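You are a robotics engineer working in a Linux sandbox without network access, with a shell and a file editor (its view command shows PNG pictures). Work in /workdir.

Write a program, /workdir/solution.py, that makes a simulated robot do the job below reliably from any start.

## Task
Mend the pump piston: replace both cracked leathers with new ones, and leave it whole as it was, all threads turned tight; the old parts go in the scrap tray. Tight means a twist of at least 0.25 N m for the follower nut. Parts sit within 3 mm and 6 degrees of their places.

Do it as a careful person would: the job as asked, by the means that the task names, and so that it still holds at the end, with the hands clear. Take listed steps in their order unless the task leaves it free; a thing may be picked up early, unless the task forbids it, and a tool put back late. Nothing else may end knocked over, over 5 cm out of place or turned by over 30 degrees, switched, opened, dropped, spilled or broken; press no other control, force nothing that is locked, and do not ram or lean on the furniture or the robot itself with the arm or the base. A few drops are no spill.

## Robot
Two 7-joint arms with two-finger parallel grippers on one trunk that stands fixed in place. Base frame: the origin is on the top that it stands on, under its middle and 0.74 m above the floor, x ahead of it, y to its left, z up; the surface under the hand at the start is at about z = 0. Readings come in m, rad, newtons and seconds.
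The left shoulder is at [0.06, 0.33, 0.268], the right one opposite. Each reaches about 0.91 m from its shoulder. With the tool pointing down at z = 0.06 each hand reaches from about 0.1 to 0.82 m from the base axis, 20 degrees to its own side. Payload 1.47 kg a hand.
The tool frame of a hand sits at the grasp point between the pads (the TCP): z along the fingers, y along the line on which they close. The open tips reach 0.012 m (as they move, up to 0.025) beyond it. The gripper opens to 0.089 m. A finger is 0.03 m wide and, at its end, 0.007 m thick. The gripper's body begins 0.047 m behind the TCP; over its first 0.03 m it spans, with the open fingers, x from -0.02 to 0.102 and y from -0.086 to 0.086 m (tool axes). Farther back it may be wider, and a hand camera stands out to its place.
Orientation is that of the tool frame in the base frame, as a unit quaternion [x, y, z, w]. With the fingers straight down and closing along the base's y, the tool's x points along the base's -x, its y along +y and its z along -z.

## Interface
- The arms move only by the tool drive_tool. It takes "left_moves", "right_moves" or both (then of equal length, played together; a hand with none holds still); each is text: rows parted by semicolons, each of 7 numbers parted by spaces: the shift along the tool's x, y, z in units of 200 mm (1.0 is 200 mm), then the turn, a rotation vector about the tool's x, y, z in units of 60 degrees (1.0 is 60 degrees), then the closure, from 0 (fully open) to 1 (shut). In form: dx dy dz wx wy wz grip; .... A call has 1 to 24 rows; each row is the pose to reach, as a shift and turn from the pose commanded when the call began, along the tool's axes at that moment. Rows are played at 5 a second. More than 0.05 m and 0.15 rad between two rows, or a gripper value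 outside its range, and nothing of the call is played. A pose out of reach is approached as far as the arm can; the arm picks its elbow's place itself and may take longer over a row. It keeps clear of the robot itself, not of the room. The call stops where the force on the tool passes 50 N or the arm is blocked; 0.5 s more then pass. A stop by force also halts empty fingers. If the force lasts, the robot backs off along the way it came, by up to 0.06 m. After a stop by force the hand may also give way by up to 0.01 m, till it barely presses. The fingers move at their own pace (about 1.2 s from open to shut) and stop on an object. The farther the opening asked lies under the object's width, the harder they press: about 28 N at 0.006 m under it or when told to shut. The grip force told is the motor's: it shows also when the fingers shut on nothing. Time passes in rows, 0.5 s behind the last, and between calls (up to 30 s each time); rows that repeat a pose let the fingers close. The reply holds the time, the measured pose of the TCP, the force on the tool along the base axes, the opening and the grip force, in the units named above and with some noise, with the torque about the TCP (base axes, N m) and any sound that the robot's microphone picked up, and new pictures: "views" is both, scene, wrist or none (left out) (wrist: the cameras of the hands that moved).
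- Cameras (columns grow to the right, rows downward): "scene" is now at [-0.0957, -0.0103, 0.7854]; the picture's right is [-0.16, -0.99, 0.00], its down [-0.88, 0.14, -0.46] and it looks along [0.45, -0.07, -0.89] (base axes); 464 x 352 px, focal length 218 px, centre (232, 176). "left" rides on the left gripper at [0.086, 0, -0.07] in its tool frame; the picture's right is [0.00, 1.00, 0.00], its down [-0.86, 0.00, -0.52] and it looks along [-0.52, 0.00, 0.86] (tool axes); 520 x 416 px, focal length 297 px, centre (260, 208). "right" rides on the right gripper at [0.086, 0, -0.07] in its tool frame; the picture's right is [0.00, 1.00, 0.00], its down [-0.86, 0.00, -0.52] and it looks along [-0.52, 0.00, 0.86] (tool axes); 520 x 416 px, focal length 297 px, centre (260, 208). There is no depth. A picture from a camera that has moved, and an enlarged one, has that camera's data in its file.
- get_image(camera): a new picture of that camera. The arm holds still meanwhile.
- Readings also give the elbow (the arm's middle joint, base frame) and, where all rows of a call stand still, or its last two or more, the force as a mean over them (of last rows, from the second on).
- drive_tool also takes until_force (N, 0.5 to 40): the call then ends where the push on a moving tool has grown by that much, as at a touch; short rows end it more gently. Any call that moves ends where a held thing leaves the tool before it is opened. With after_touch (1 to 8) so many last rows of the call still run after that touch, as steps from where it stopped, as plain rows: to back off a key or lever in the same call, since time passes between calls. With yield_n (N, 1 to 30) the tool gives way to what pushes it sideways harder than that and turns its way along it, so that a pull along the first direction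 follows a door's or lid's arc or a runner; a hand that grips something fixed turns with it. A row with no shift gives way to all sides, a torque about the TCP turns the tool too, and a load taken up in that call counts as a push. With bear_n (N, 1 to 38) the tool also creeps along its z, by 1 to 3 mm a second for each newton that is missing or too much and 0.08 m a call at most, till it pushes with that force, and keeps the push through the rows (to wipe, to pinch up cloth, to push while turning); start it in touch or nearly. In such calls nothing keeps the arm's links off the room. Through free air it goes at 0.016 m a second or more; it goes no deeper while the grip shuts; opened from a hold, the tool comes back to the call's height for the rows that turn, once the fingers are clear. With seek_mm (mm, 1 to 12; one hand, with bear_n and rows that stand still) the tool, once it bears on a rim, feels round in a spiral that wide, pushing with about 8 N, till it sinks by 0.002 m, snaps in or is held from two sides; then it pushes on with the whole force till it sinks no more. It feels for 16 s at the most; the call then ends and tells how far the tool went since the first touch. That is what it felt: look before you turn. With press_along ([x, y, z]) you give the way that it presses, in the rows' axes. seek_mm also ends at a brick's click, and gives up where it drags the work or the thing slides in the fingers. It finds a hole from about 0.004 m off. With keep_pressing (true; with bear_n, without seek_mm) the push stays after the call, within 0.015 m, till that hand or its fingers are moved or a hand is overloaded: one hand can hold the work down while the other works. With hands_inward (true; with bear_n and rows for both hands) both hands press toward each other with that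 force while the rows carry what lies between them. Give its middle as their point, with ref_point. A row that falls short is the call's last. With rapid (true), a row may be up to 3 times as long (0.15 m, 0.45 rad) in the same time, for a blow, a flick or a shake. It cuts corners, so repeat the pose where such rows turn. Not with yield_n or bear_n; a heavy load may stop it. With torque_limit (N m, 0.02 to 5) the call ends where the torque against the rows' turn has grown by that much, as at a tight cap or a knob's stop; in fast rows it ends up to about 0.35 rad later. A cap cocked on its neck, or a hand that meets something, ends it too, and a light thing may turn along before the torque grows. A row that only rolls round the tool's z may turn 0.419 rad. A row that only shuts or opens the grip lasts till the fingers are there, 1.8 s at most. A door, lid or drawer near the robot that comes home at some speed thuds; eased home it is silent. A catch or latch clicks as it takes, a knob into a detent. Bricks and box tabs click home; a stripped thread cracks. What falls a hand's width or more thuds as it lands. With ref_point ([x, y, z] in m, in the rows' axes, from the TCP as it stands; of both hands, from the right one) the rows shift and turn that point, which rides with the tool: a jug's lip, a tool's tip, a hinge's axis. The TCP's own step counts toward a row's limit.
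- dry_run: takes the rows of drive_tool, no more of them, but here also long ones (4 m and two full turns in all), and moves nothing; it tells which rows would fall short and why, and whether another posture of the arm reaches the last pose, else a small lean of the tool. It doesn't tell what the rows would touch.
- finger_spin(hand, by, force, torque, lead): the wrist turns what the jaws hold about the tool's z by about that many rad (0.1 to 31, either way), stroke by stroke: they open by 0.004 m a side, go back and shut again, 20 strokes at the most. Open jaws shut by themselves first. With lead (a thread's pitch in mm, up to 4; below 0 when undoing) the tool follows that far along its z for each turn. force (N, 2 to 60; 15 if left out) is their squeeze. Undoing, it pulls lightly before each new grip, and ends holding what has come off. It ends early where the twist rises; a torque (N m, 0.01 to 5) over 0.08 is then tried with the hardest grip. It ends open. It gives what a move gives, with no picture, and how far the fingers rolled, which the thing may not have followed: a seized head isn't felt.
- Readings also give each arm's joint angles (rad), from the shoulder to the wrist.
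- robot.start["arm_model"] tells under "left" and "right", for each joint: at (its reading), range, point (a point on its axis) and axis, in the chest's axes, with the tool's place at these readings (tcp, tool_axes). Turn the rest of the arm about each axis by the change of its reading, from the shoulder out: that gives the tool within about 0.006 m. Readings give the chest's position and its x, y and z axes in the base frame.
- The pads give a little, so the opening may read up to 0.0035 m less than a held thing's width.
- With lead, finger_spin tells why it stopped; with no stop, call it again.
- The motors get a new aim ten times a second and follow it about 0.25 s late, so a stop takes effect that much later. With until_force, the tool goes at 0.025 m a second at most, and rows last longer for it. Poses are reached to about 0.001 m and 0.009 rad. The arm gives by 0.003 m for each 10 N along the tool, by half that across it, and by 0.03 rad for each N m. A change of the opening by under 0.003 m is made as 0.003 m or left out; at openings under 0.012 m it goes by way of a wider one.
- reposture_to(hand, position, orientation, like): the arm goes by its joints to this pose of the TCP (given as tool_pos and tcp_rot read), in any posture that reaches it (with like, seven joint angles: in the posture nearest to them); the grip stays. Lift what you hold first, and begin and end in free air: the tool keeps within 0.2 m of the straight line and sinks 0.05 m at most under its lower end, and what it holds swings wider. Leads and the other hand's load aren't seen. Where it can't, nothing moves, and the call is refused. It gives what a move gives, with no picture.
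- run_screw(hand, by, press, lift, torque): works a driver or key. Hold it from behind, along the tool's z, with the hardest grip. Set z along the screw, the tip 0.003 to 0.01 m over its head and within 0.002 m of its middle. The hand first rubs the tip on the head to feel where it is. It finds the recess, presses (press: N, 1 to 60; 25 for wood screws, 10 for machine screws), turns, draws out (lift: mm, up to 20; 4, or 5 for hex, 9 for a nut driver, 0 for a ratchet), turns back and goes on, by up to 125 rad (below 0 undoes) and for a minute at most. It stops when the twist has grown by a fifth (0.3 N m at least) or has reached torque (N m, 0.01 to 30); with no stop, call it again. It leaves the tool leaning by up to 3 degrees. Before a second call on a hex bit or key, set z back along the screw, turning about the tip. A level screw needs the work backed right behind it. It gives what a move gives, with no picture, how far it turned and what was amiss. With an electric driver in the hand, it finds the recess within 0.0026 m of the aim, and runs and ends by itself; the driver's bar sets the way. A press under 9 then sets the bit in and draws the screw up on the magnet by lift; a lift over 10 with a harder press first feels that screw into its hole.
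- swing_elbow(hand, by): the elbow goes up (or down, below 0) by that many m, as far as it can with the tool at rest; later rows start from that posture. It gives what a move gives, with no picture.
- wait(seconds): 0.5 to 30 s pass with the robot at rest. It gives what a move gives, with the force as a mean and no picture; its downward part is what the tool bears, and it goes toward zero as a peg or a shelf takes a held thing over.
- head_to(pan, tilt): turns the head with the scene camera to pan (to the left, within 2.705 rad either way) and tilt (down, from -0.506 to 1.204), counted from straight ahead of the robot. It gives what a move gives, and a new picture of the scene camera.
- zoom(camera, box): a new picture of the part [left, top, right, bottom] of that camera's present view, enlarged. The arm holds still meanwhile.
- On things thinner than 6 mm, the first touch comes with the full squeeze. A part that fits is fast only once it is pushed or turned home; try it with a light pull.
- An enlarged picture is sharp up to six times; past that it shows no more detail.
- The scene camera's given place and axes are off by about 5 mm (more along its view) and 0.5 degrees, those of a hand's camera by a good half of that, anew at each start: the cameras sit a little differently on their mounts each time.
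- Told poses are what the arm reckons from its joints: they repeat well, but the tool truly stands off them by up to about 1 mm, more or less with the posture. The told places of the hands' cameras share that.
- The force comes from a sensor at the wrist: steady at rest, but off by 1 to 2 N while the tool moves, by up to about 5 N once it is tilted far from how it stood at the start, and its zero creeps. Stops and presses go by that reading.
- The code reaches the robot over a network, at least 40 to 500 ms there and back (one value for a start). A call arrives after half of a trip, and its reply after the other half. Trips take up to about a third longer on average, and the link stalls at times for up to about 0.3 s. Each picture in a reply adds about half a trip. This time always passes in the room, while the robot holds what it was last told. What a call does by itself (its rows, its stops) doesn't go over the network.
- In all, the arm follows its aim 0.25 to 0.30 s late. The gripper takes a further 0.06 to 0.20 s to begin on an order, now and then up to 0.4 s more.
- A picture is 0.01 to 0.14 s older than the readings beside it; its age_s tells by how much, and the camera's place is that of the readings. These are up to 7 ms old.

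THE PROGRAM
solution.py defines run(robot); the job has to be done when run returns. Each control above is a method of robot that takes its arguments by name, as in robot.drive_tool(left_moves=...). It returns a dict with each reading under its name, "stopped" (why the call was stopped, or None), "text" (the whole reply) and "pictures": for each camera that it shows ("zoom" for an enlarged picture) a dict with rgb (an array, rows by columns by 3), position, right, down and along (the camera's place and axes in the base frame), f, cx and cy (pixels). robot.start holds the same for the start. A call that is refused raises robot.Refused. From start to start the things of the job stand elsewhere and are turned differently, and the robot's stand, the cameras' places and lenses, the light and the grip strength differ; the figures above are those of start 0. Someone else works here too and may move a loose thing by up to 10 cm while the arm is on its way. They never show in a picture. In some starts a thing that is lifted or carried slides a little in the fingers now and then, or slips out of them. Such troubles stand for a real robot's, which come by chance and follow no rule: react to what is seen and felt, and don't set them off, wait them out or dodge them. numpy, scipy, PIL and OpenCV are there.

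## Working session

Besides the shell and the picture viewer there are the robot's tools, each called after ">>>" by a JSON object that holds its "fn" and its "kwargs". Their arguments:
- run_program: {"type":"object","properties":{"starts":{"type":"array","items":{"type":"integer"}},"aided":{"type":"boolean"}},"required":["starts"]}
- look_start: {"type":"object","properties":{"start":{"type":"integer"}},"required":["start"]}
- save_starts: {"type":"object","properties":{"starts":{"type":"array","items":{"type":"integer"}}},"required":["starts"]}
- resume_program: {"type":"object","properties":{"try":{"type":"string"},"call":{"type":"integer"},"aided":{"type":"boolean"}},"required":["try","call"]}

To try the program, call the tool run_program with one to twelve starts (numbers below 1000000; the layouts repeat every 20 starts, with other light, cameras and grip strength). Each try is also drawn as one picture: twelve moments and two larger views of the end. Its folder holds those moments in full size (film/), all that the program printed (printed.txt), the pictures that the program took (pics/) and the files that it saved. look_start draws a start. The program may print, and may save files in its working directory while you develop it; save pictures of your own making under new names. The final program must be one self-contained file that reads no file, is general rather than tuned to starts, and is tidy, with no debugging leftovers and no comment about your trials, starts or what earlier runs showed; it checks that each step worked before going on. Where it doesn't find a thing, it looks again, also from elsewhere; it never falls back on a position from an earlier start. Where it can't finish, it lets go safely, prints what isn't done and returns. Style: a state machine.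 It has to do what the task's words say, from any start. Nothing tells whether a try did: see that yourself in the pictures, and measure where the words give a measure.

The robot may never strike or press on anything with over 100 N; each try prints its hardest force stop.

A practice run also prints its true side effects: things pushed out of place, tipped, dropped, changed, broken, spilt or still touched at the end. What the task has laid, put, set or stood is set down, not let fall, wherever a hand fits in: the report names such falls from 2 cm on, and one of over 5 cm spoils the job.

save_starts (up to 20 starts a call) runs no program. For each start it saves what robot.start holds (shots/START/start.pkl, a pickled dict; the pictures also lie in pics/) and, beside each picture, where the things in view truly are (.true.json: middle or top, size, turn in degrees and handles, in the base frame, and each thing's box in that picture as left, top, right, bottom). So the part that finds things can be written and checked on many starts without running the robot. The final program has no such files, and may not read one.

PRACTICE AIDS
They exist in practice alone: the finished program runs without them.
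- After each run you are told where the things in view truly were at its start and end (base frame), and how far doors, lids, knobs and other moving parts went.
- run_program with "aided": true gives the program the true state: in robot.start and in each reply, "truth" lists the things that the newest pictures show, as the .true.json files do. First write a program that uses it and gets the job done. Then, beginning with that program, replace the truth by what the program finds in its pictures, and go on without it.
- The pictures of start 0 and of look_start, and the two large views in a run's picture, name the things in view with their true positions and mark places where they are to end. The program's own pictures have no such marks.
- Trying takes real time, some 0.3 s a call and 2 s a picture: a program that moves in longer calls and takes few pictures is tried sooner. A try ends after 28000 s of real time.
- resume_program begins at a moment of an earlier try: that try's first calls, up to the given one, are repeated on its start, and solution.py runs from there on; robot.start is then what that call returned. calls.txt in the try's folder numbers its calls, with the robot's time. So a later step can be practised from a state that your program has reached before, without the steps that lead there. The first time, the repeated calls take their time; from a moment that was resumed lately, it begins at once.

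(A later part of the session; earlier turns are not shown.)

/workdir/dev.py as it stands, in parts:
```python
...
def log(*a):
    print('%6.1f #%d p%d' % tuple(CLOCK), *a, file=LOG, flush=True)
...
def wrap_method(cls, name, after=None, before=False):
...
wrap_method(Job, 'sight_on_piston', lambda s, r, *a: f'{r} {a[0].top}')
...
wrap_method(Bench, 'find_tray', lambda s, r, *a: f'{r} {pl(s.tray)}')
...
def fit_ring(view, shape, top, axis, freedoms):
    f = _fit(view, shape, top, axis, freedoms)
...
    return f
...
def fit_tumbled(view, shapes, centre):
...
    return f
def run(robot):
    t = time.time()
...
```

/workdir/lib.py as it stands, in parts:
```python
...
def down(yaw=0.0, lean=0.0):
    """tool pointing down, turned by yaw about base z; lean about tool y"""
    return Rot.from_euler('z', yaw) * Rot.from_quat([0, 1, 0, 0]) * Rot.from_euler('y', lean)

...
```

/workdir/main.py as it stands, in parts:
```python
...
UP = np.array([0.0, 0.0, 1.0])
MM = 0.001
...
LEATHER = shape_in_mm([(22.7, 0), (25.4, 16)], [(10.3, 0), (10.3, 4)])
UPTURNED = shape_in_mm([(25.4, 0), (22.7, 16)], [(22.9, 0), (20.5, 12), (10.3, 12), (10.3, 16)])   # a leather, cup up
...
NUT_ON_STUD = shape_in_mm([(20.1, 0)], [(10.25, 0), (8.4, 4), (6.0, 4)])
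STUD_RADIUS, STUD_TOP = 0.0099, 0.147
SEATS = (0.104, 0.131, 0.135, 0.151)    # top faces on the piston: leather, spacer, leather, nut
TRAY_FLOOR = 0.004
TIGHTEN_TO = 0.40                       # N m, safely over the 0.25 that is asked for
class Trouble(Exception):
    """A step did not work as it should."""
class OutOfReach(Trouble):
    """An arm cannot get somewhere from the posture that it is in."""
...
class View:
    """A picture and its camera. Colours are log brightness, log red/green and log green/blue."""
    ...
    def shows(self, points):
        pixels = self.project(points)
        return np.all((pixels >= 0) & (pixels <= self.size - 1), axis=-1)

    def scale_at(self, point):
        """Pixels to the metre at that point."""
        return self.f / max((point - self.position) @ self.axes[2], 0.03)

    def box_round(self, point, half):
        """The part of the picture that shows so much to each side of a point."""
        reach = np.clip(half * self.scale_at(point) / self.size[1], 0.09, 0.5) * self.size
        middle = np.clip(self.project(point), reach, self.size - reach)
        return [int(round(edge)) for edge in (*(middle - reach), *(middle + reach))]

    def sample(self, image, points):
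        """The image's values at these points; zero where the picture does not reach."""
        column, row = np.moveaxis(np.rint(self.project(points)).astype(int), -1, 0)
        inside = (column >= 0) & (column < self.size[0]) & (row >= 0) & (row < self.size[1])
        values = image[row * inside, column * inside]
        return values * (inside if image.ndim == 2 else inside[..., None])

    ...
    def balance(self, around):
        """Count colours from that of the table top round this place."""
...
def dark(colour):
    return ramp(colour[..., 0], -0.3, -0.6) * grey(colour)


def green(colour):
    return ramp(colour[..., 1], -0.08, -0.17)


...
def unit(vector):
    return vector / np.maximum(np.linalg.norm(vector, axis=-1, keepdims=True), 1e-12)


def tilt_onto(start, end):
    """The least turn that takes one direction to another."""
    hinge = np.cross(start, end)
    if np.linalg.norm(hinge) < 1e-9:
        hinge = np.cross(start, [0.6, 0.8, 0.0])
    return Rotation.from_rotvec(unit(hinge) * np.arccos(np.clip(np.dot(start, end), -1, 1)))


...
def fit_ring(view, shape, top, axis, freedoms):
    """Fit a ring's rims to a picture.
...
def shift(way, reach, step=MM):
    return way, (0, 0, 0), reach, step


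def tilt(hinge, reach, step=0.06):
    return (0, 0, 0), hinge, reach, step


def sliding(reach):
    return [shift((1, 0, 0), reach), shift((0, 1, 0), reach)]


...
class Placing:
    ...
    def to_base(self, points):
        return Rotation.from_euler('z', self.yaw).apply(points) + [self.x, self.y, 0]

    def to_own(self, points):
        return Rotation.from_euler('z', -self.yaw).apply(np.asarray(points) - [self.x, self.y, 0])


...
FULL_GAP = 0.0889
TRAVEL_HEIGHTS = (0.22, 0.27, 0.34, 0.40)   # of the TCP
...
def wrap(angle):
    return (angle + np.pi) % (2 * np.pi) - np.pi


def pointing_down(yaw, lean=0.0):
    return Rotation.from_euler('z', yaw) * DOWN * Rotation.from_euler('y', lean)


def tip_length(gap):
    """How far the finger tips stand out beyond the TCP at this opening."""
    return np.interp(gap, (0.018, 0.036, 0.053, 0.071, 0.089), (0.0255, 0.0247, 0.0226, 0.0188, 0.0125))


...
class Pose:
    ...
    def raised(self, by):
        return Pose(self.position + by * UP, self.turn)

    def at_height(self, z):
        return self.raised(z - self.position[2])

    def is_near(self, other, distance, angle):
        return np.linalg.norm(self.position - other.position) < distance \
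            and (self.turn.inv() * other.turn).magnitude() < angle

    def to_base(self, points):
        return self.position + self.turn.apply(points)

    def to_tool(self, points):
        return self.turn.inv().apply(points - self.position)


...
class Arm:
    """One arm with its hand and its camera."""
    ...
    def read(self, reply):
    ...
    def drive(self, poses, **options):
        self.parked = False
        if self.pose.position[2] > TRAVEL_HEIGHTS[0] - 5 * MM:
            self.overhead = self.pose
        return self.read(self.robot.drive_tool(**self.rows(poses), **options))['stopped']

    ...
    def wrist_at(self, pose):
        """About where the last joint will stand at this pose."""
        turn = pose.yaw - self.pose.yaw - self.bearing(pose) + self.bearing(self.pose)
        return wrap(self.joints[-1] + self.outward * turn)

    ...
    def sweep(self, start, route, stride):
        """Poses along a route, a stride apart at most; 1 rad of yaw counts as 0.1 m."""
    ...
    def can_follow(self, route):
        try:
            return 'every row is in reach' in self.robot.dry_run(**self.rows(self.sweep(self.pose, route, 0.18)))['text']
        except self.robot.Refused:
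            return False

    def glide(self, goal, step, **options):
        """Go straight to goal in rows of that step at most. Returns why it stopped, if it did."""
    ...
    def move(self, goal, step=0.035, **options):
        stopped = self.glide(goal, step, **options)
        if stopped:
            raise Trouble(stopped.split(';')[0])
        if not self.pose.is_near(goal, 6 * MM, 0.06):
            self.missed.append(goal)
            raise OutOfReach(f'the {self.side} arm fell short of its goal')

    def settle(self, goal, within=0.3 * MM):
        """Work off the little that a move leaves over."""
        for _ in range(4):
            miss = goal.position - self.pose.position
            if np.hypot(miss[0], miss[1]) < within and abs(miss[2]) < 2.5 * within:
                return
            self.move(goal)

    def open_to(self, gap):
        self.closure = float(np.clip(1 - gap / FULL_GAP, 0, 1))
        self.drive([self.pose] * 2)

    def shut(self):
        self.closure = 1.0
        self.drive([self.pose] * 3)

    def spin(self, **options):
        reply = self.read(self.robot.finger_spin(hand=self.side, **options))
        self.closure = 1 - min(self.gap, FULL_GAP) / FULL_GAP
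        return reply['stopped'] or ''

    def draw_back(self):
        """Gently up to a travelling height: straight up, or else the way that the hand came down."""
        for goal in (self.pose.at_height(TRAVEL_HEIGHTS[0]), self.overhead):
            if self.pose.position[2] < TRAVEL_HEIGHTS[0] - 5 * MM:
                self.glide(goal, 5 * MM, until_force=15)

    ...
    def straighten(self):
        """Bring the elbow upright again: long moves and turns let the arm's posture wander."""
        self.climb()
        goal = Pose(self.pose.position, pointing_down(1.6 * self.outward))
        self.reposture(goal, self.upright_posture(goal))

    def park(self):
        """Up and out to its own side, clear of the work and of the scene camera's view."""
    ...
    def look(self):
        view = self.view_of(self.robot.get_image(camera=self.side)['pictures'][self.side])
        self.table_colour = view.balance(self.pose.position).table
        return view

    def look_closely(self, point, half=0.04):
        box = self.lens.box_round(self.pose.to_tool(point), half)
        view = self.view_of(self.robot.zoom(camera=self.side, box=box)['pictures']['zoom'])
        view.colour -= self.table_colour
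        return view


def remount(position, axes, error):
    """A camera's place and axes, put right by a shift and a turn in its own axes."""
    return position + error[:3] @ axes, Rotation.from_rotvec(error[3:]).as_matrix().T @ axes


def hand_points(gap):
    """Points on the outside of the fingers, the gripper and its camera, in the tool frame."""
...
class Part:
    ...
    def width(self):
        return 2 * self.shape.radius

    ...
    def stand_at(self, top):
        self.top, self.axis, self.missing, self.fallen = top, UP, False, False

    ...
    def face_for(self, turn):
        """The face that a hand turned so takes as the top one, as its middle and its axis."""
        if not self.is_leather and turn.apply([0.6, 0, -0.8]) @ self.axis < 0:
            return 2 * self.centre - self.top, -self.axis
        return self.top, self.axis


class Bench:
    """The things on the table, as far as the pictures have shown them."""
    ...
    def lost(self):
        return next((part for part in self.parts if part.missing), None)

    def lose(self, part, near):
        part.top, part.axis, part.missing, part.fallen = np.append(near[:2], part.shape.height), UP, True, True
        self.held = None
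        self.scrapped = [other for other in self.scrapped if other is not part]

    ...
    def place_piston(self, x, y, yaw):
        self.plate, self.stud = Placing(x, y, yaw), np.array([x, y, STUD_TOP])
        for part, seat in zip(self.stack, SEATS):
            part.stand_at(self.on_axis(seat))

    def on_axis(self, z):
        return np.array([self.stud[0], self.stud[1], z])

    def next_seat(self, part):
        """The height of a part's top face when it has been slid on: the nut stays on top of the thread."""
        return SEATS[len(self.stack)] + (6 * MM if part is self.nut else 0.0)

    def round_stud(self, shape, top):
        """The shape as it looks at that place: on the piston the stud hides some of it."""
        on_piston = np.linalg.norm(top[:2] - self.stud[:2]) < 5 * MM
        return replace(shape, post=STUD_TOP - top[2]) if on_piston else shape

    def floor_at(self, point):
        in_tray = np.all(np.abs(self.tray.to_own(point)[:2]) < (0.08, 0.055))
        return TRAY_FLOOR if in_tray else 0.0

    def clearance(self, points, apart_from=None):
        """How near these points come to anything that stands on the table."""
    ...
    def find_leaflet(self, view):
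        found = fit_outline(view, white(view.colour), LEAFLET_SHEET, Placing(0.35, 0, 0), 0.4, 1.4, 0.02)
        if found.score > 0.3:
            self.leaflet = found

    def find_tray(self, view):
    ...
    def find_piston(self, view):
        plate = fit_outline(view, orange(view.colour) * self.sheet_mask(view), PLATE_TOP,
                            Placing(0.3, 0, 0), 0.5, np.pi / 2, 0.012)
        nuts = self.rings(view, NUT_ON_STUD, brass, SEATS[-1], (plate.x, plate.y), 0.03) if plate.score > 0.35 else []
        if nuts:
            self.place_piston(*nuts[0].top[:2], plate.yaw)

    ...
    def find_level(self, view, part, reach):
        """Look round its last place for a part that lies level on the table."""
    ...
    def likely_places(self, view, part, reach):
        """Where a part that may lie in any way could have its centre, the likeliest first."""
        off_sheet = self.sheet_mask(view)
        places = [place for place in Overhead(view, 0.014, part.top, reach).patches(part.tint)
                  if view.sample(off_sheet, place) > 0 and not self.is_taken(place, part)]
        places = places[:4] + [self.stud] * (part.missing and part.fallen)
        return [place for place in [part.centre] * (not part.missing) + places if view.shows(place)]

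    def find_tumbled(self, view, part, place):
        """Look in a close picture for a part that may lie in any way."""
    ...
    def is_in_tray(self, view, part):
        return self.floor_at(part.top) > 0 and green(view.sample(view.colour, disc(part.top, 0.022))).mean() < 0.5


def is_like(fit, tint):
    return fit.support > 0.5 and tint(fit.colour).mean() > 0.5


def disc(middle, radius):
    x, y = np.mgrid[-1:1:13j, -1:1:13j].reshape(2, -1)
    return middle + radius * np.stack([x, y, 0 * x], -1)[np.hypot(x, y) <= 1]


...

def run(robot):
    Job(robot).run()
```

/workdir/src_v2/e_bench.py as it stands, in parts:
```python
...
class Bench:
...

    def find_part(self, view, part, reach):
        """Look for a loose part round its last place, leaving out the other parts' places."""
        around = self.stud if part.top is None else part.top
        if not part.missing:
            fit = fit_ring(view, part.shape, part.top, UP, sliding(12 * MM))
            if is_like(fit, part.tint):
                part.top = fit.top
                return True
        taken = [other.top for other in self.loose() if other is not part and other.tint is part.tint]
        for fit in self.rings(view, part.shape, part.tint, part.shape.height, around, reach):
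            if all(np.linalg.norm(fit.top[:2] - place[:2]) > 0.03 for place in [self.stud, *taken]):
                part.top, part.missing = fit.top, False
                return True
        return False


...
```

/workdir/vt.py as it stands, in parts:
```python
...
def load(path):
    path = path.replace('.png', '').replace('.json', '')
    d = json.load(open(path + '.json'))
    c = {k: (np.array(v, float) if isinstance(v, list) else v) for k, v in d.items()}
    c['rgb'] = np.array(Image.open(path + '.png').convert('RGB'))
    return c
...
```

```bash
cd /workdir && sed -i 's/\bPlan(/Overhead(/g; s/^class Plan:/class Overhead:/' src/c_find.py src/e_bench.py && cat > src/f_job.py <<'E'


# ------------------------------------------------------------------ the job

APPROACH = 0.07         # from this height over its goal the hand goes straight down
LEEWAY = 6 * MM         # a goal has to be in reach this far to each side
YAWS = np.radians(np.arange(-180, 180, 15))
LEANS = (0.0, 0.2, -0.2, 0.35, -0.35)       # above zero the camera's side of the hand is up
MOST_TROUBLES = 20


class Job:
    """The state machine. Each state does one step and checks it; what is known picks the next."""

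    def __init__(self, robot):
        self.robot = robot
        self.arms = [Arm(robot, 'right'), Arm(robot, 'left')]
        self.arm = self.holder = None               # the arm that works on the piston, the arm that holds a part
        self.home_yaw = 0.0
        self.bench = Bench()
        self.held_top = self.held_axis = None       # the held part in the tool frame
        self.calibrated = self.tight = self.inspected = False

    def run(self):
        state, troubles = self.survey, 0
        for _ in range(150):
            try:
                state = state() or self.next_state()
            except (Trouble, self.robot.Refused) as trouble:
                print(f'{state.__name__}: {trouble}')
                state = self.regroup if isinstance(trouble, OutOfReach) else self.recover
                troubles += 1
            if state is None or troubles > MOST_TROUBLES:
                break
        self.finish()

    def next_state(self):
        bench = self.bench
        if self.arm is None:
            return self.survey
        if not self.calibrated:
            return self.calibrate
        if bench.held:
            if bench.held.scrap:
                return self.scrap
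            if bench.held.shape is UPTURNED and self.held_well():
                return self.turn_over
            return self.thread_on if bench.stripped and self.holder is self.arm and self.held_well() else self.lay_aside
        if bench.lost():
            return self.search
        if self.wanted():
            return self.fetch
        if not bench.stripped:
            return self.unscrew if bench.stack[-1] is bench.nut else self.pull_off
        if not self.tight:
            return self.tighten
        return None if self.inspected else self.inspect

    def wanted(self):
        """The loose part that has to be picked up next, if any."""
        bench = self.bench
        for part in bench.old:
            if part not in bench.stack and part not in bench.scrapped:
                return part
        return bench.mended[len(bench.stack)] if bench.stripped and len(bench.stack) < len(SEATS) else None

    # ---- ways for the hand

    def route(self, arm, goal, *then):
        """A clear way up, across and down to goal that the arm can follow, and on to the poses after it."""
        points = hand_points(arm.gap)
        start = arm.pose
        hub = np.array([0.3, (start.position[1] + goal.position[1]) / 2, 0.0])
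        for detour in (False, True):
            for height in TRAVEL_HEIGHTS:
                level = max(height, goal.position[2])
                across = [Pose(hub + level * UP, goal.turn)] * detour + [goal.at_height(level)]
                route = [start.at_height(max(level, start.position[2])), *across]
                swept = arm.sweep(route[0], route[1:], 0.025)
                if self.bench.clearance(np.concatenate([pose.to_base(points) for pose in swept])) > 0.025:
                    if arm.can_follow([*route, goal, *then]):
                        return [*route, goal]
                    break
        return None

    def follow(self, arm, route):
        for pose in route:
            if not arm.pose.is_near(pose, 3 * MM, 0.02):
                arm.move(pose)
                self.check_hold()

    def travel(self, arm, goal):
        self.make_way_for(arm)
        route = self.route(arm, goal)
        if route is None:
            raise OutOfReach('no way leads there')
        self.follow(arm, route)

    def make_way_for(self, arm):
        for other in self.arms:
            if other is not arm:
                other.park()
        if arm and (arm.parked or abs(arm.joints[2]) > 0.9) and not self.bench.held:
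            arm.straighten()

    def options(self, arm, poses, gap, apart_from=None):
        """Of the poses (as lopsidedness, yaw, lean, pose), those at which the hand has room, the handiest first."""
        points, options = hand_points(gap), []
        for lopsided, yaw, lean, pose in poses:
            hand = pose.to_base(points)
            room = min(self.bench.clearance(hand + rise * UP, apart_from) for rise in (0.0, APPROACH))
            wrist = abs(arm.wrist_at(pose))
            if room > 4 * MM and hand[:, 2].min() > 0 and wrist < 2.8:
                cost = 0.3 * abs(wrap(yaw - self.home_yaw)) + 10 * lopsided + 120 * max(0.0, 0.022 - room) \
                    + 2 * max(0.0, wrist - 2.2) + 3 * sum(pose.is_near(goal, 0.25, 0.4) for goal in arm.missed)
                options.append((cost, yaw, lean, pose))
        return sorted(options, key=lambda option: option[0])

    def plan(self, arm, options):
        """The first option that the arm can reach: its yaw, its lean and the way to above it."""
        for _, yaw, lean, pose in options:
            square = [Pose(pose.position + LEEWAY * np.array([x, y, -0.7]), pose.turn)
                      for x, y in ((1, 1), (1, -1), (-1, -1), (-1, 1))]
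            route = self.route(arm, pose.raised(APPROACH), *square, pose, pose.at_height(TRAVEL_HEIGHTS[0]))
            if route:
                return yaw, lean, route
        return None

    def gripping(self, part, yaw, lean=0.0):
        """The pose at which the fingers take a part across its width."""
        turn = pointing_down(yaw, lean)
        top, axis = part.face_for(turn)
        fingers = turn.apply(UP)
        sideways = fingers - (fingers @ axis) * axis
        depth = part.grip_depth - 0.015 * np.linalg.norm(sideways) - 3 * MM * part.fallen
        return Pose(top - depth * axis + 0.010 * sideways - tip_length(part.width) * fingers, turn)

    def grips(self, part):
        """The ways to take a loose part: the jaws close across its axis, and the hand can set it level afterwards."""
        for lean, yaw in itertools.product(LEANS + (0.5, -0.5, -0.65) * part.fallen, YAWS):
            turn = pointing_down(yaw, lean)
            x, y, z = turn.inv().apply(part.face_for(turn)[1])
            slant = np.arctan2(x, -z)
            if abs(y) < 0.2 and -0.5 < slant < 1.2:
                yield abs(slant) + 2 * abs(y), yaw, lean, self.gripping(part, yaw, lean)

    def carrying(self, top, yaw, lean=0.0):
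        """The pose at which the held part has its top face there, level but for the lean."""
        turn = pointing_down(yaw)
        turn = tilt_onto(turn.apply(self.held_axis), UP) * turn * Rotation.from_euler('y', lean)
        return Pose(top - turn.apply(self.held_top), turn).raised(self.bench.held.shape.radius * abs(np.sin(lean)))

    def placings(self, spot, yaws):
        """The ways to set the held part down on a spot."""
        top = spot + self.bench.held.shape.height * UP
        return ((abs(lean), yaw, lean, self.carrying(top, yaw, lean)) for lean in LEANS[:3] for yaw in yaws)

    def over_piston(self, z):
        return Pose(self.bench.on_axis(z), pointing_down(self.home_yaw))

    # ---- holding

    def grip(self, arm, part):
        arm.shut()
        if abs(arm.gap - part.width) > 4 * MM:
            raise Trouble(f'the fingers did not close on the {part.name}')
        self.take_hold(arm, part)

    def take_hold(self, arm, part):
        top, axis = part.face_for(arm.pose.turn)
        self.bench.held, self.holder = part, arm
        self.held_top = arm.pose.to_tool(top) * [1, 0, 1]
        self.held_axis = unit(arm.pose.turn.inv().apply(axis) * [1, 0, 1])
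        arm.closure = 1.0

    def has_dropped(self):
        return self.bench.held and self.holder.gap < self.bench.held.width - 8 * MM

    def check_hold(self):
        if self.has_dropped():
            raise Trouble(f'the {self.bench.held.name} has left the fingers')

    def measure_held(self):
        """See how the part lies in the fingers."""
        arm, part = self.holder, self.bench.held
        view = arm.look_closely(arm.pose.to_base(self.held_top - 6 * MM * self.held_axis))
        top, axis = arm.pose.to_base(self.held_top), arm.pose.turn.apply(self.held_axis)
        shape = self.bench.round_stud(part.shape, top)
        x, y, z = arm.pose.turn.as_matrix().T
        for reach in (1, 3):
            freedoms = [shift(x, reach * 5 * MM), shift(y, MM), shift(z, reach * 4 * MM, 1.3 * MM), tilt(y, reach * 0.15)]
            fit = fit_ring(view, shape, top, axis, freedoms)
            if fit.support > 0.42:
                self.held_top, self.held_axis = arm.pose.to_tool(fit.top), arm.pose.turn.inv().apply(fit.axis)
                return
        self.check_hold()
        raise Trouble(f'the {part.name} is not seen in the fingers')

    def held_well(self):
        part = self.bench.held
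        depth = tip_length(part.width) - self.held_top[2]
        return self.held_axis[2] < -np.cos(0.12) and abs(self.held_top[0]) < 7 * MM \
            and abs(depth - part.grip_depth) < 5.5 * MM

    def let_go(self):
        arm, part = self.holder, self.bench.held
        part.stand_at(arm.pose.to_base(self.held_top))
        arm.open_to(arm.gap + 9 * MM)
        self.bench.held = None

    def set_down(self, spot, yaw, lean):
        """Lower the held part till it stands on that spot, let go and draw back."""
        arm, part = self.holder, self.bench.held
        top = spot + part.shape.height * UP
        self.follow(arm, [self.carrying(top + 0.045 * UP, yaw, lean)])
        self.measure_held()
        goal = self.carrying(top, yaw, lean)
        stopped = arm.glide(goal.raised(8 * MM), 5 * MM, until_force=4) \
            or arm.glide(goal.raised(-12 * MM), 2 * MM, until_force=2)
        self.check_hold()
        if not stopped or arm.pose.position[2] - goal.position[2] > 7 * MM:
            raise Trouble(f'the {part.name} did not come to rest where it should')
        self.let_go()
        part.top[2] = top[2]
        arm.move(arm.pose.raised(APPROACH), 0.015)

    # ---- looking

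    def head_views(self, around):
        """The head's picture and enlarged parts of it, each with the means to enlarge a spot."""
        self.make_way_for(None)
        head = View(self.robot.head_to(pan=0.0, tilt=1.1)['pictures']['scene']).balance(around)

        def enlarge(point, half=0.05):
            view = View(self.robot.zoom(camera='scene', box=head.box_round(point, half))['pictures']['zoom'])
            view.colour -= head.table
            return view

        yield head, enlarge
        for side in (0, 0.25, -0.25):
            yield enlarge(np.array([around[0], around[1] + side, 0.03]), 0.27), enlarge

    def hand_views(self, around):
        """A hand's pictures from above one place after another, each with the means to enlarge a spot."""
        for ahead, side in ((0, 0), (-0.12, 0.12), (0.12, -0.12), (-0.12, -0.2), (0, 0.25), (0, -0.45), (0, 0.45)):
            place = np.array([max(around[0] + ahead, 0.18), around[1] + side, 0.36])
            arm = self.arms[int(place[1] > 0.3)]
            self.make_way_for(arm)
            route = self.route(arm, Pose(place, pointing_down(arm.outward * np.pi / 2, 0.5)))
            if route:
                self.follow(arm, route)
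                arm.open_to(FULL_GAP)
                yield arm.look(), partial(arm.look_closely, half=0.05)

    def views(self, around):
        return (view for view, _ in itertools.chain(self.head_views(around), self.hand_views(around)))

    def find_loose(self, part, view, enlarge, reach):
        bench = self.bench
        if not part.fallen and bench.find_level(view, part, reach):
            return True
        return any(bench.find_tumbled(enlarge(place), part, place) for place in bench.likely_places(view, part, reach))

    def sight_loose(self, arm, part):
        """Look at a loose part. Returns how far it lies from where it was thought to be."""
        before = part.centre
        if not arm.lens.shows(arm.pose.to_tool(before)):
            return 0.0
        if not self.find_loose(part, arm.look(), arm.look_closely, 0.14):
            part.missing = True
            raise Trouble(f'the {part.name} is not where it was')
        return np.linalg.norm(part.centre - before)

    def sight_on_piston(self, part, z, reach):
        """Look for a part on the stud near that height, and measure how high it stands."""
        top = self.bench.on_axis(z)
        view = self.arm.look_closely(top)
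        fit = fit_ring(view, self.bench.round_stud(part.shape, top), top, UP, [*sliding(MM), shift(UP, reach)])
        if fit.support < 0.42 or part.tint(fit.colour).mean() < 0.4:
            return False
        part.stand_at(self.bench.on_axis(fit.top[2]))
        return True

    def sight_nut(self):
        nut = self.bench.nut
        if not self.sight_on_piston(nut, nut.top[2], 0.012):
            self.bench.stack.remove(nut)
            self.bench.lose(nut, nut.top)
            raise Trouble('the nut is not seen on the piston')

    def is_bare(self, view, spot):
        colour = view.sample(view.colour, disc(spot, 0.04))
        return np.mean(np.abs(colour[:, 1:]).max(1) > 0.13) < 0.04 and np.mean(dark(colour)) < 0.3

    # ---- states: getting ready

    def survey(self):
        """Find the leaflet, the piston, the tray and the new leathers, and choose the arm."""
        bench, middle = self.bench, np.array([0.27, 0.0, 0.0])
        for view in self.views(middle):
            if not bench.leaflet:
                bench.find_leaflet(view)
            if not bench.tray:
                bench.find_tray(view)
            if view.scale_at(middle) < 400:
                continue
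            if not bench.plate:
                bench.find_piston(view)
            for part in bench.new:
                if bench.plate and part.missing:
                    bench.find_level(view, part, 0.55)
            if bench.tray and bench.plate and not bench.lost():
                break
        else:
            raise Trouble('the piston, the tray or a new leather is not found')
        for arm, turn in itertools.product(self.arms, (1.6, 2.2, 1.0)):
            self.make_way_for(arm)
            self.home_yaw = arm.outward * turn
            if self.route(arm, self.over_piston(TRAVEL_HEIGHTS[0]), self.over_piston(0.11)):
                self.arm = arm
                return
        raise OutOfReach('no arm reaches the piston')

    def calibrate(self):
        """Look at the nut from several sides to learn where the stud stands and how the hand's camera sits."""
        bench, arm = self.bench, self.arm
        arm.open_to(FULL_GAP)
        nut, sightings = bench.on_axis(SEATS[-1]), []
        for z, yaw in ((0.27, 0.0), (0.19, 1.5), (0.19, -1.5), (0.19, 0.0)):
            goal = Pose(np.array([nut[0], nut[1], z]), pointing_down(self.home_yaw + yaw))
            if not sightings:
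                self.travel(arm, goal)
                arm.look()
            elif arm.can_follow([goal]):
                arm.move(goal)
            view = arm.look_closely(nut, 0.045)
            fit = fit_ring(view, NUT_ON_STUD, nut, UP, [*sliding(0.012 if sightings else 0.02), shift(UP, 6 * MM, 2 * MM)])
            if not is_like(fit, brass):
                self.arm = bench.plate = None
                raise Trouble('the nut is not seen on the piston')
            nut = nut if sightings else fit.top
            sightings.append((view.position, view.axes, view.axes @ (fit.top - view.position)))

        def misfit(unknowns):
            error, top = unknowns[:6], np.append(unknowns[6:], SEATS[-1])
            seen = [position + local @ axes for *told, local in sightings for position, axes in [remount(*told, error)]]
            return np.concatenate([(np.array(seen) - top).ravel() / (0.25 * MM), error[:3] / (4 * MM), error[3:] / 0.006])

        solution = least_squares(misfit, np.append(np.zeros(6), nut[:2]), x_scale=MM)
        if np.abs(solution.fun).max() > 5:
            raise Trouble('the looks at the nut disagree')
        arm.mount_error = solution.x[:6]
        bench.place_piston(*solution.x[6:], bench.plate.yaw)
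        self.calibrated = True

    # ---- states: taking the piston apart

    def reach_round(self, part):
        """Bring the open fingers down round a part on the piston."""
        arm = self.arm
        goal = self.gripping(part, self.home_yaw)
        if np.linalg.norm(goal.position - arm.pose.position) < 0.012 and arm.gap > part.width + 6 * MM:
            arm.open_to(part.width + 0.016)
            arm.move(goal)
        else:
            self.travel(arm, self.over_piston(0.195))
            arm.open_to(part.width + 0.016)
            arm.move(goal, 5 * MM, until_force=5)
        arm.settle(goal)

    def unscrew(self):
        """Turn the nut off its thread and lift it."""
        arm, nut = self.arm, self.bench.nut
        for _ in range(5):
            self.reach_round(nut)
            if 'come off' in arm.spin(by=-31, force=30, lead=-1.4):
                break
            self.sight_nut()
        else:
            raise Trouble('the nut does not come off')
        nut.top = arm.pose.to_base([0, 0, tip_length(nut.width) - nut.grip_depth])
        self.take_hold(arm, nut)
        self.lift_off()

    def pull_off(self):
        """Lift the top leather or the spacer off the stud."""
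        part = self.bench.stack[-1]
        self.reach_round(part)
        self.grip(self.arm, part)
        self.lift_off()

    def lift_off(self):
        arm, part = self.arm, self.bench.stack.pop()
        rise = STUD_TOP + 6 * MM + part.shape.height - part.top[2]
        arm.move(arm.pose.raised(max(rise, 5 * MM)), 5 * MM, until_force=15)
        self.check_hold()
        arm.move(arm.pose.at_height(TRAVEL_HEIGHTS[0]), 0.02)
        self.measure_held()

    def free_spots(self):
        """Places on the table near the piston with room for the held part and the hand, the handiest first."""
        bench, part, spots = self.bench, self.bench.held, []
        for radius, angle in itertools.product((0.13, 0.16, 0.19, 0.22), YAWS):
            spot = bench.on_axis(0.0) + radius * np.array([np.cos(angle), np.sin(angle), 0.0])
            room = bench.clearance(spot[None])
            robot_room = min(np.linalg.norm(spot[:2] - foot) for foot in ((0, 0), (0.03, 0.26), (0.03, -0.26)))
            if room > 0.05 and robot_room > 0.14 and spot[0] > 0.1 and not bench.floor_at(spot):
                options = self.options(self.holder, self.placings(spot, YAWS[::3]), part.width + 0.016)
                if options:
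                    cost = options[0][0] + 4 * radius + 20 * max(0.0, 0.085 - room) + 10 * max(0.0, 0.22 - robot_room)
                    spots.append((cost, spot, options))
        return [entry[1:] for entry in sorted(spots, key=lambda entry: entry[0])]

    def lay_aside(self):
        """Set the held part down on a bare spot: to keep it for later, or to take it anew."""
        arm, part = self.holder, self.bench.held
        covered = []
        for spot, options in self.free_spots()[:20]:
            plan = all(np.linalg.norm(spot - other) > 0.05 for other in covered) and self.plan(arm, options[:3])
            if plan:
                yaw, lean, route = plan
                self.follow(arm, route[:-1])
                if self.is_bare(arm.look(), spot):
                    self.set_down(spot, yaw, lean)
                    self.sight_loose(arm, part)
                    return
                covered.append(spot)
        raise OutOfReach(f'there is no free spot for the {part.name}')

    def scrap(self):
        """Set a cracked leather down in the free half of the tray."""
        bench, arm, part = self.bench, self.holder, self.bench.held
        for _ in range(4):
            before = bench.tray
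            slots = [before.to_base([way * 0.036, 0, TRAY_FLOOR]) for way in (1, -1)]
            spot = max(slots, key=lambda slot: bench.clearance(slot[None] + 0.04 * UP) - 0.01 * np.linalg.norm(slot - bench.stud))
            plan = self.plan(arm, self.options(arm, self.placings(spot, YAWS), part.width + 9 * MM))
            if plan is None:
                if arm is not self.arm or not self.held_well():
                    return self.lay_aside
                raise OutOfReach('the tray is out of reach')
            yaw, lean, route = plan
            self.follow(arm, route[:-1])
            if not bench.find_tray(arm.look()):
                self.search_tray()
            elif np.linalg.norm(bench.tray.to_own(spot) - before.to_own(spot)) < 5 * MM:
                break
        else:
            raise Trouble('the tray does not stay in its place')
        self.set_down(spot, yaw, lean)
        bench.scrapped.append(part)
        if not bench.is_in_tray(arm.look(), part):
            bench.lose(part, part.top)

    def search_tray(self):
        if not any(self.bench.find_tray(view) for view in self.views(self.bench.tray.to_base(np.zeros(3)))):
            raise Trouble('the tray is not found')

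    # ---- states: building it up

    def hover_over(self, arm, part):
        """Bring the open hand over a loose part. Returns the yaw and lean to take it with, or None if out of reach."""
        gap = part.width + 0.014
        self.make_way_for(arm)
        for _ in range(4):
            plan = self.plan(arm, self.options(arm, self.grips(part), gap, part))
            if plan is None:
                return None
            yaw, lean, route = plan
            self.follow(arm, route[:-1])
            arm.open_to(gap)
            shape = part.shape
            if self.sight_loose(arm, part) < LEEWAY and part.shape is shape:
                return yaw, lean
        raise Trouble(f'the {part.name} does not stay in its place')

    def fetch(self):
        """Pick a loose part up, looking at it again on the way down."""
        part = self.wanted()
        for arm in sorted(self.arms, key=lambda each: each is not self.arm):
            grip = self.hover_over(arm, part)
            if grip:
                break
        else:
            raise OutOfReach(f'no hand reaches the {part.name}')
        gently = {'step': 5 * MM, 'until_force': 4}
        for height in (APPROACH, 0.0):
            arm.move(self.gripping(part, *grip).raised(height), **gently if part.fallen or not height else {})
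            if (height or not part.fallen) and self.sight_loose(arm, part) > 5 * MM:
                raise Trouble(f'the {part.name} has moved')
        arm.settle(self.gripping(part, *grip), 0.6 * MM)
        self.grip(arm, part)
        arm.move(arm.pose.raised(0.04), 0.01)
        self.measure_held()

    def turn_over(self):
        """Hand a leather that lies cup up to the other hand, which takes it from the opposite side."""
        giver, part = self.holder, self.bench.held
        taker = next(arm for arm in self.arms if arm is not giver)
        offering = Pose(np.array([0.30, 0.02 * giver.outward, 0.42]), pointing_down(giver.outward * np.pi / 2, np.pi / 2))
        giver.straighten()
        self.follow(giver, [offering])
        self.measure_held()
        part.top, part.axis = giver.pose.to_base(self.held_top), giver.pose.turn.apply(self.held_axis)
        across = unit(np.cross(giver.pose.turn.apply([0, 1, 0]), part.axis))
        turn = Rotation.from_matrix(np.transpose([np.cross(across, part.axis), across, part.axis]))
        if turn.apply([1, 0, 0])[0] < 0:
            turn = turn * Rotation.from_euler('z', np.pi)
        beyond = part.shape.height - part.grip_depth + tip_length(part.width)
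        taking = Pose(part.top - beyond * part.axis, turn)
        taker.open_to(part.width + 0.016)
        taker.straighten()
        try:
            taker.move(Pose(taking.to_base([0, 0, -0.08]), turn))
            taker.move(taking, 4 * MM, until_force=4)
            taker.settle(taking, 0.6 * MM)
            part.turn_over()
            self.grip(taker, part)
            giver.open_to(FULL_GAP)
        finally:
            if self.holder is giver:
                part.shape = UPTURNED
                taker.open_to(FULL_GAP)
            for arm in (taker, giver):
                arm.glide(Pose(arm.pose.to_base([0, 0, -0.05]), arm.pose.turn), 0.01)
        giver.park()
        taker.straighten()
        self.measure_held()

    def thread_on(self):
        """Slide the held part down the stud onto its seat."""
        bench, arm, part = self.bench, self.arm, self.bench.held
        self.travel(arm, self.carrying(bench.on_axis(STUD_TOP + part.shape.height + 0.012), self.home_yaw))
        self.measure_held()
        if not self.held_well():
            return
        seat = bench.next_seat(part)
        mouth = STUD_TOP + part.shape.inner[-1][1] + 2.5 * MM
        start = self.carrying(bench.on_axis(mouth), self.home_yaw)
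        arm.move(start, 5 * MM, until_force=6)
        arm.settle(start)
        stopped = arm.glide(arm.pose.raised(seat - mouth), 2.25 * MM, until_force=12)
        self.check_hold()
        if stopped and arm.pose.to_base(self.held_top)[2] > seat + 2 * MM:
            arm.drive([arm.pose] * 4, bear_n=8, seek_mm=3)
        self.measure_held()
        if abs(arm.pose.to_base(self.held_top)[2] - seat) > 2.5 * MM:
            raise Trouble(f'the {part.name} does not go down onto its seat')
        self.let_go()
        part.stand_at(bench.on_axis(part.top[2]))
        if part is not bench.nut:
            arm.move(arm.pose.at_height(0.2), 0.015)
            if not self.sight_on_piston(part, seat, 6 * MM):
                bench.lose(part, part.top)
                raise Trouble(f'the {part.name} is not seen on its seat')
        bench.stack.append(part)

    def tighten(self):
        """Run the nut down its thread till the twist is there, and see that it sits on the leather."""
        arm, nut = self.arm, self.bench.nut
        for _ in range(5):
            self.reach_round(nut)
            stopped = arm.spin(by=31, force=30, lead=1.5, torque=TIGHTEN_TO)
            self.sight_nut()
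            if 'torque asked for' in stopped:
                if abs(nut.top[2] - SEATS[-1]) > 1.5 * MM:
                    print('The nut binds above its seat and is set on anew.')
                    return self.unscrew
                self.tight = True
                return None
        raise Trouble('the nut does not get tight')

    def inspect(self):
        """A last look with the hands clear: the cracked leathers have to lie in the tray."""
        bench = self.bench
        self.arm.draw_back()
        around = bench.tray.to_base(np.zeros(3))
        view = next((view for view in self.views(around) if view.scale_at(around) > 400 and bench.find_tray(view)), None)
        if view is None:
            raise Trouble('the tray is not found')
        for part in bench.old:
            if not bench.is_in_tray(view, part):
                bench.lose(part, part.top)
        self.inspected = not bench.lost()

    # ---- states: when something has gone wrong

    def recover(self):
        """Get the hands clear, and note a part that has left the fingers."""
        bench = self.bench
        if self.has_dropped():
            bench.lose(bench.held, self.holder.pose.position)
        for arm in self.arms:
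            if not arm.parked:
                if not (bench.held and arm is self.holder):
                    arm.open_to(max(arm.gap + 6 * MM, 0.06))
                arm.draw_back()

    def regroup(self):
        """Get the hands clear and start again from upright postures."""
        self.recover()
        for arm in self.arms:
            if not arm.parked:
                arm.straighten()

    def search(self):
        """Find a part that has fallen or has been moved: on the stud, or else on the table."""
        bench, part = self.bench, self.bench.lost()
        around = part.top
        if part.fallen and len(bench.stack) < len(SEATS) and np.linalg.norm(around[:2] - bench.stud[:2]) < 0.06:
            self.travel(self.arm, self.over_piston(0.2))
            if self.sight_on_piston(part, bench.next_seat(part), 6 * MM):
                bench.stack.append(part)
                return
        for view, enlarge in itertools.chain(self.hand_views(around), self.head_views(around)):
            if view.scale_at(around) > 400 and self.find_loose(part, view, enlarge, 0.45):
                return
        raise Trouble(f'the {part.name} is not found')

    def finish(self):
        """Set down what is still in hand, take the hands away and say how things stand."""
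        bench = self.bench
        if bench.held:
            self.holder.glide(self.holder.pose.at_height(0.0), 5 * MM, until_force=4)
            self.let_go()
        for arm in self.arms:
            arm.draw_back()
        self.make_way_for(None)
        undone = [f'the {part.name} is not in the scrap tray' for part in bench.old if part not in bench.scrapped]
        undone += [f'the {part.name} is not on the piston' for part in bench.mended if part not in bench.stack]
        undone += ['the nut is not turned tight'] * (not self.tight)
        print('Not done: ' + '; '.join(undone) + '.' if undone else 'The piston is mended and the nut is tight.')


def run(robot):
    Job(robot).run()
E
python3 - <<'E'
s=open('/workdir/dev.py').read()
s=s.replace("wrap_method(Bench, 'find_part', lambda s, r, *a: f'{a[1].name} {r} {a[1].top}')","""wrap_method(Bench, 'find_level', lambda s, r, *a: f'{a[1].name} {r} {a[1].top}')
wrap_method(Bench, 'find_tumbled', lambda s, r, *a: f'{r} at {a[2]} ' + (f'{a[1].centre} axis {np.round(a[1].axis, 2)} {"UPTURNED" * (a[1].shape is UPTURNED)}' if r else ''))
wrap_method(Bench, 'is_in_tray', lambda s, r, *a: f'{r} {green(a[0].sample(a[0].colour, disc(a[1].top, 0.022))).mean():.2f}')""")
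s=s.replace("    if len(freedoms) > 2 or freedoms[0][2] > 0.004: log(","    if 2 < len(freedoms) < 5 or freedoms[0][2] > 0.004: log(")
s=s.replace("def run(robot):","""_tumbled = fit_tumbled
def fit_tumbled(view, shapes, centre):
    t = time.time(); f = _tumbled(view, shapes, centre)
    log('      tumbled s%.2f' % f.support, f.top, np.round(f.axis, 2), 'up' * (f.shape is UPTURNED), 'col', np.round(np.median(f.colour, 0), 2), '%.1fs' % (time.time() - t))
    return f
def run(robot):""")
open('/workdir/dev.py','w').write(s)
E
sed -i 's/find_part/find_level/g' an.py; python3 build.py dev.py; python3 -m pyflakes main.py 2>&1 | head; cat > t9.py <<'E'
import pickle,time,json,glob
from dv import *
from main import *
from vt import load
ims=[]
def P(path):
    j=json.load(open(path[:-4]+'.json')); j['rgb']=np.array(Image.open(path).convert('RGB')); return j
pic,top,axis=pickle.load(open('runs/025_start41/under.pkl','rb'))
v=View(pic); t=time.time(); f=fit_tumbled(v,(LEATHER,UPTURNED),top-0.008*axis+[0.008,0,0.01]); print(time.time()-t,f.support,f.axis,f.shape is UPTURNED, f.top)
print(json.load(open('runs/025_start41/pics/191_zoom.json')).keys())
E
python3 t9.py
```

```text
python3.13: No module named pyflakes
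2.057465076446533 0.7563019016775295 [ 0.0064  1.     -0.0001] True [ 0.3028 -0.0002  0.4206]
dict_keys(['position', 'right', 'down', 'along', 'f', 'cx', 'cy', 'age_s'])
```

```bash
cd /workdir && ls && wc -l src/*.py && cat build.py && cat dev.py
```

```text
an.py
build.py
dev.py
dv.py
e1.py
e2.py
e3.py
e4.py
ed.py
explore_old.py
lg.sh
lib.py
main.py
mk.py
mont.py
pics
pk.py
runs
shots
solution.py
src
src_v1
src_v2
start0
t1.py
t2.py
t3.py
t4.py
t5.py
t6.py
t7.py
t8.py
t9.py
tab.py
vt.py
   60 src/a_head.py
  268 src/b_vision.py
   92 src/c_find.py
  287 src/d_arm.py
  207 src/e_bench.py
  636 src/f_job.py
 1550 total
import sys, glob
parts=sorted(glob.glob('src/[a-y]_*.py'))
txt=''.join(open(p).read() for p in parts)
open('main.py','w').write(txt)
extra=''.join('\n\n'+open(p).read() for p in sys.argv[1:])
open('solution.py','w').write(txt+extra)
# ---- development log (not part of the final program)
import functools, traceback, time
np.set_printoptions(precision=4, suppress=True, linewidth=220)
LOG = open('log.txt', 'w')
CLOCK = [0.0, 0, 0]
def log(*a):
    print('%6.1f #%d p%d' % tuple(CLOCK), *a, file=LOG, flush=True)
class Spy:
    def __init__(s, robot): s._r = robot; s.start = robot.start; s.Refused = robot.Refused
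    def __getattr__(s, name):
        fn = getattr(s._r, name)
        def call(**kw):
            r = fn(**kw); CLOCK[1] += 1; CLOCK[2] += len(r.get('pictures') or {})
            CLOCK[0] = r.get('clock', CLOCK[0])
            if name == 'dry_run':
                if 'every row' not in r['text']: log('    dry:', r['text'][:150])
            elif r.get('stopped') or name == 'finger_spin' or 'sound' in r['text']:
                keys = ('clock', 'left_', 'right_', 'chest', 'head', 'right joints', 'left joints')
                log('   ', name, ' | '.join(l for l in r['text'].split('\n') if not l.startswith(keys)).replace('the force on the tool changed by as much as was asked', 'TOUCH').split('; the commanded pose')[0][:260])
            return r
        return call
import pickle
class Saver(pickle.Pickler):
    def persistent_id(s, o):
        if isinstance(o, Spy): return 'robot'
        n = getattr(o, '__name__', None) if callable(o) else None
        if n and globals().get(n) is o and getattr(o, '__module__', None) == Pose.__module__: return n
class Loader(pickle.Unpickler):
    def persistent_load(s, n): return s.robot if n == 'robot' else globals()[n]
def save_state(job):
    for a in job.arms: a.lens.logs = a.lens.colour = None
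    with open('state_%d.pkl' % CLOCK[1], 'wb') as f: Saver(f).dump((job, list(CLOCK)))
def load_state(robot, run, call):
    with open('/workdir/runs/%s/state_%d.pkl' % (run, call), 'rb') as f:
        l = Loader(f); l.robot = Spy(robot); job, clock = l.load()
    CLOCK[0], CLOCK[1] = clock[:2]
    return job
def wrap_method(cls, name, after=None, before=False):
    fn = getattr(cls, name)
    @functools.wraps(fn)
    def w(self, *a, **k):
        if before: save_state(self)
        if before: log('STATE', name, self.bench.held.name if self.bench.held else (self.wanted().name if self.wanted() else ''), *[np.round(a.joints, 1) for a in self.arms if not a.parked])
        try: r = fn(self, *a, **k)
        except Trouble as t:
            if before: log('  TROUBLE', t, [l.name for l in traceback.extract_tb(t.__traceback__) if l.name != 'w'])
            raise
        if after: log('  ', name, after(self, r, *a))
        return r
    setattr(cls, name, w)
def pl(p): return None if p is None else '(%.3f %.3f %.0f s%.2f)' % (p.x, p.y, np.degrees(p.yaw), p.score)
AFTER = dict(
    survey=lambda s, r: f'leaf {pl(s.bench.leaflet)} tray {pl(s.bench.tray)} plate {pl(s.bench.plate)} new {[p.top for p in s.bench.new]} {s.arm.side} {s.home_yaw}',
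    calibrate=lambda s, r: f'{s.arm.mount_error * 1000} stud {s.bench.stud}')
for n in ('survey calibrate unscrew pull_off lay_aside scrap fetch thread_on tighten inspect recover regroup search turn_over').split():
    if hasattr(Job, n): wrap_method(Job, n, AFTER.get(n), True)
wrap_method(Job, 'measure_held', lambda s, r: f'{s.held_top * 1000} tilt {np.degrees(s.held_axis[0]):.1f} base {s.holder.pose.to_base(s.held_top)} gap {s.holder.gap} F {s.holder.force}')
wrap_method(Job, 'plan', lambda s, r, *a: r and f'{a[0].side} yaw {np.degrees(r[0]):.0f} lean {r[1]} via {[np.round(p.position, 3).tolist() for p in r[2]]}')
wrap_method(Job, 'sight_on_piston', lambda s, r, *a: f'{r} {a[0].top}')
wrap_method(Bench, 'find_level', lambda s, r, *a: f'{a[1].name} {r} {a[1].top}')
wrap_method(Bench, 'find_tumbled', lambda s, r, *a: f'{r} at {a[2]} ' + (f'{a[1].centre} axis {np.round(a[1].axis, 2)} {"UPTURNED" * (a[1].shape is UPTURNED)}' if r else ''))
wrap_method(Bench, 'is_in_tray', lambda s, r, *a: f'{r} {green(a[0].sample(a[0].colour, disc(a[1].top, 0.022))).mean():.2f}')
wrap_method(Bench, 'find_tray', lambda s, r, *a: f'{r} {pl(s.tray)}')
wrap_method(Arm, 'reposture', lambda s, r, *a: f'{s.side} {np.round(s.joints, 1)}')
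_fit = fit_ring
def fit_ring(view, shape, top, axis, freedoms):
    f = _fit(view, shape, top, axis, freedoms)
    if 2 < len(freedoms) < 5 or freedoms[0][2] > 0.004: log('      fit s%.2f' % f.support, 'd', np.round((f.top - top) * 1000, 2), 'col', np.round(np.median(f.colour, 0), 2))
    return f
_tumbled = fit_tumbled
def fit_tumbled(view, shapes, centre):
    t = time.time(); f = _tumbled(view, shapes, centre)
    log('      tumbled s%.2f' % f.support, f.top, np.round(f.axis, 2), 'up' * (f.shape is UPTURNED), 'col', np.round(np.median(f.colour, 0), 2), '%.1fs' % (time.time() - t))
    return f
def run(robot):
    t = time.time()
    try: Job(Spy(robot)).run()
    except Exception: log(traceback.format_exc()); raise
    log('END real %.0f s' % (time.time() - t))
```

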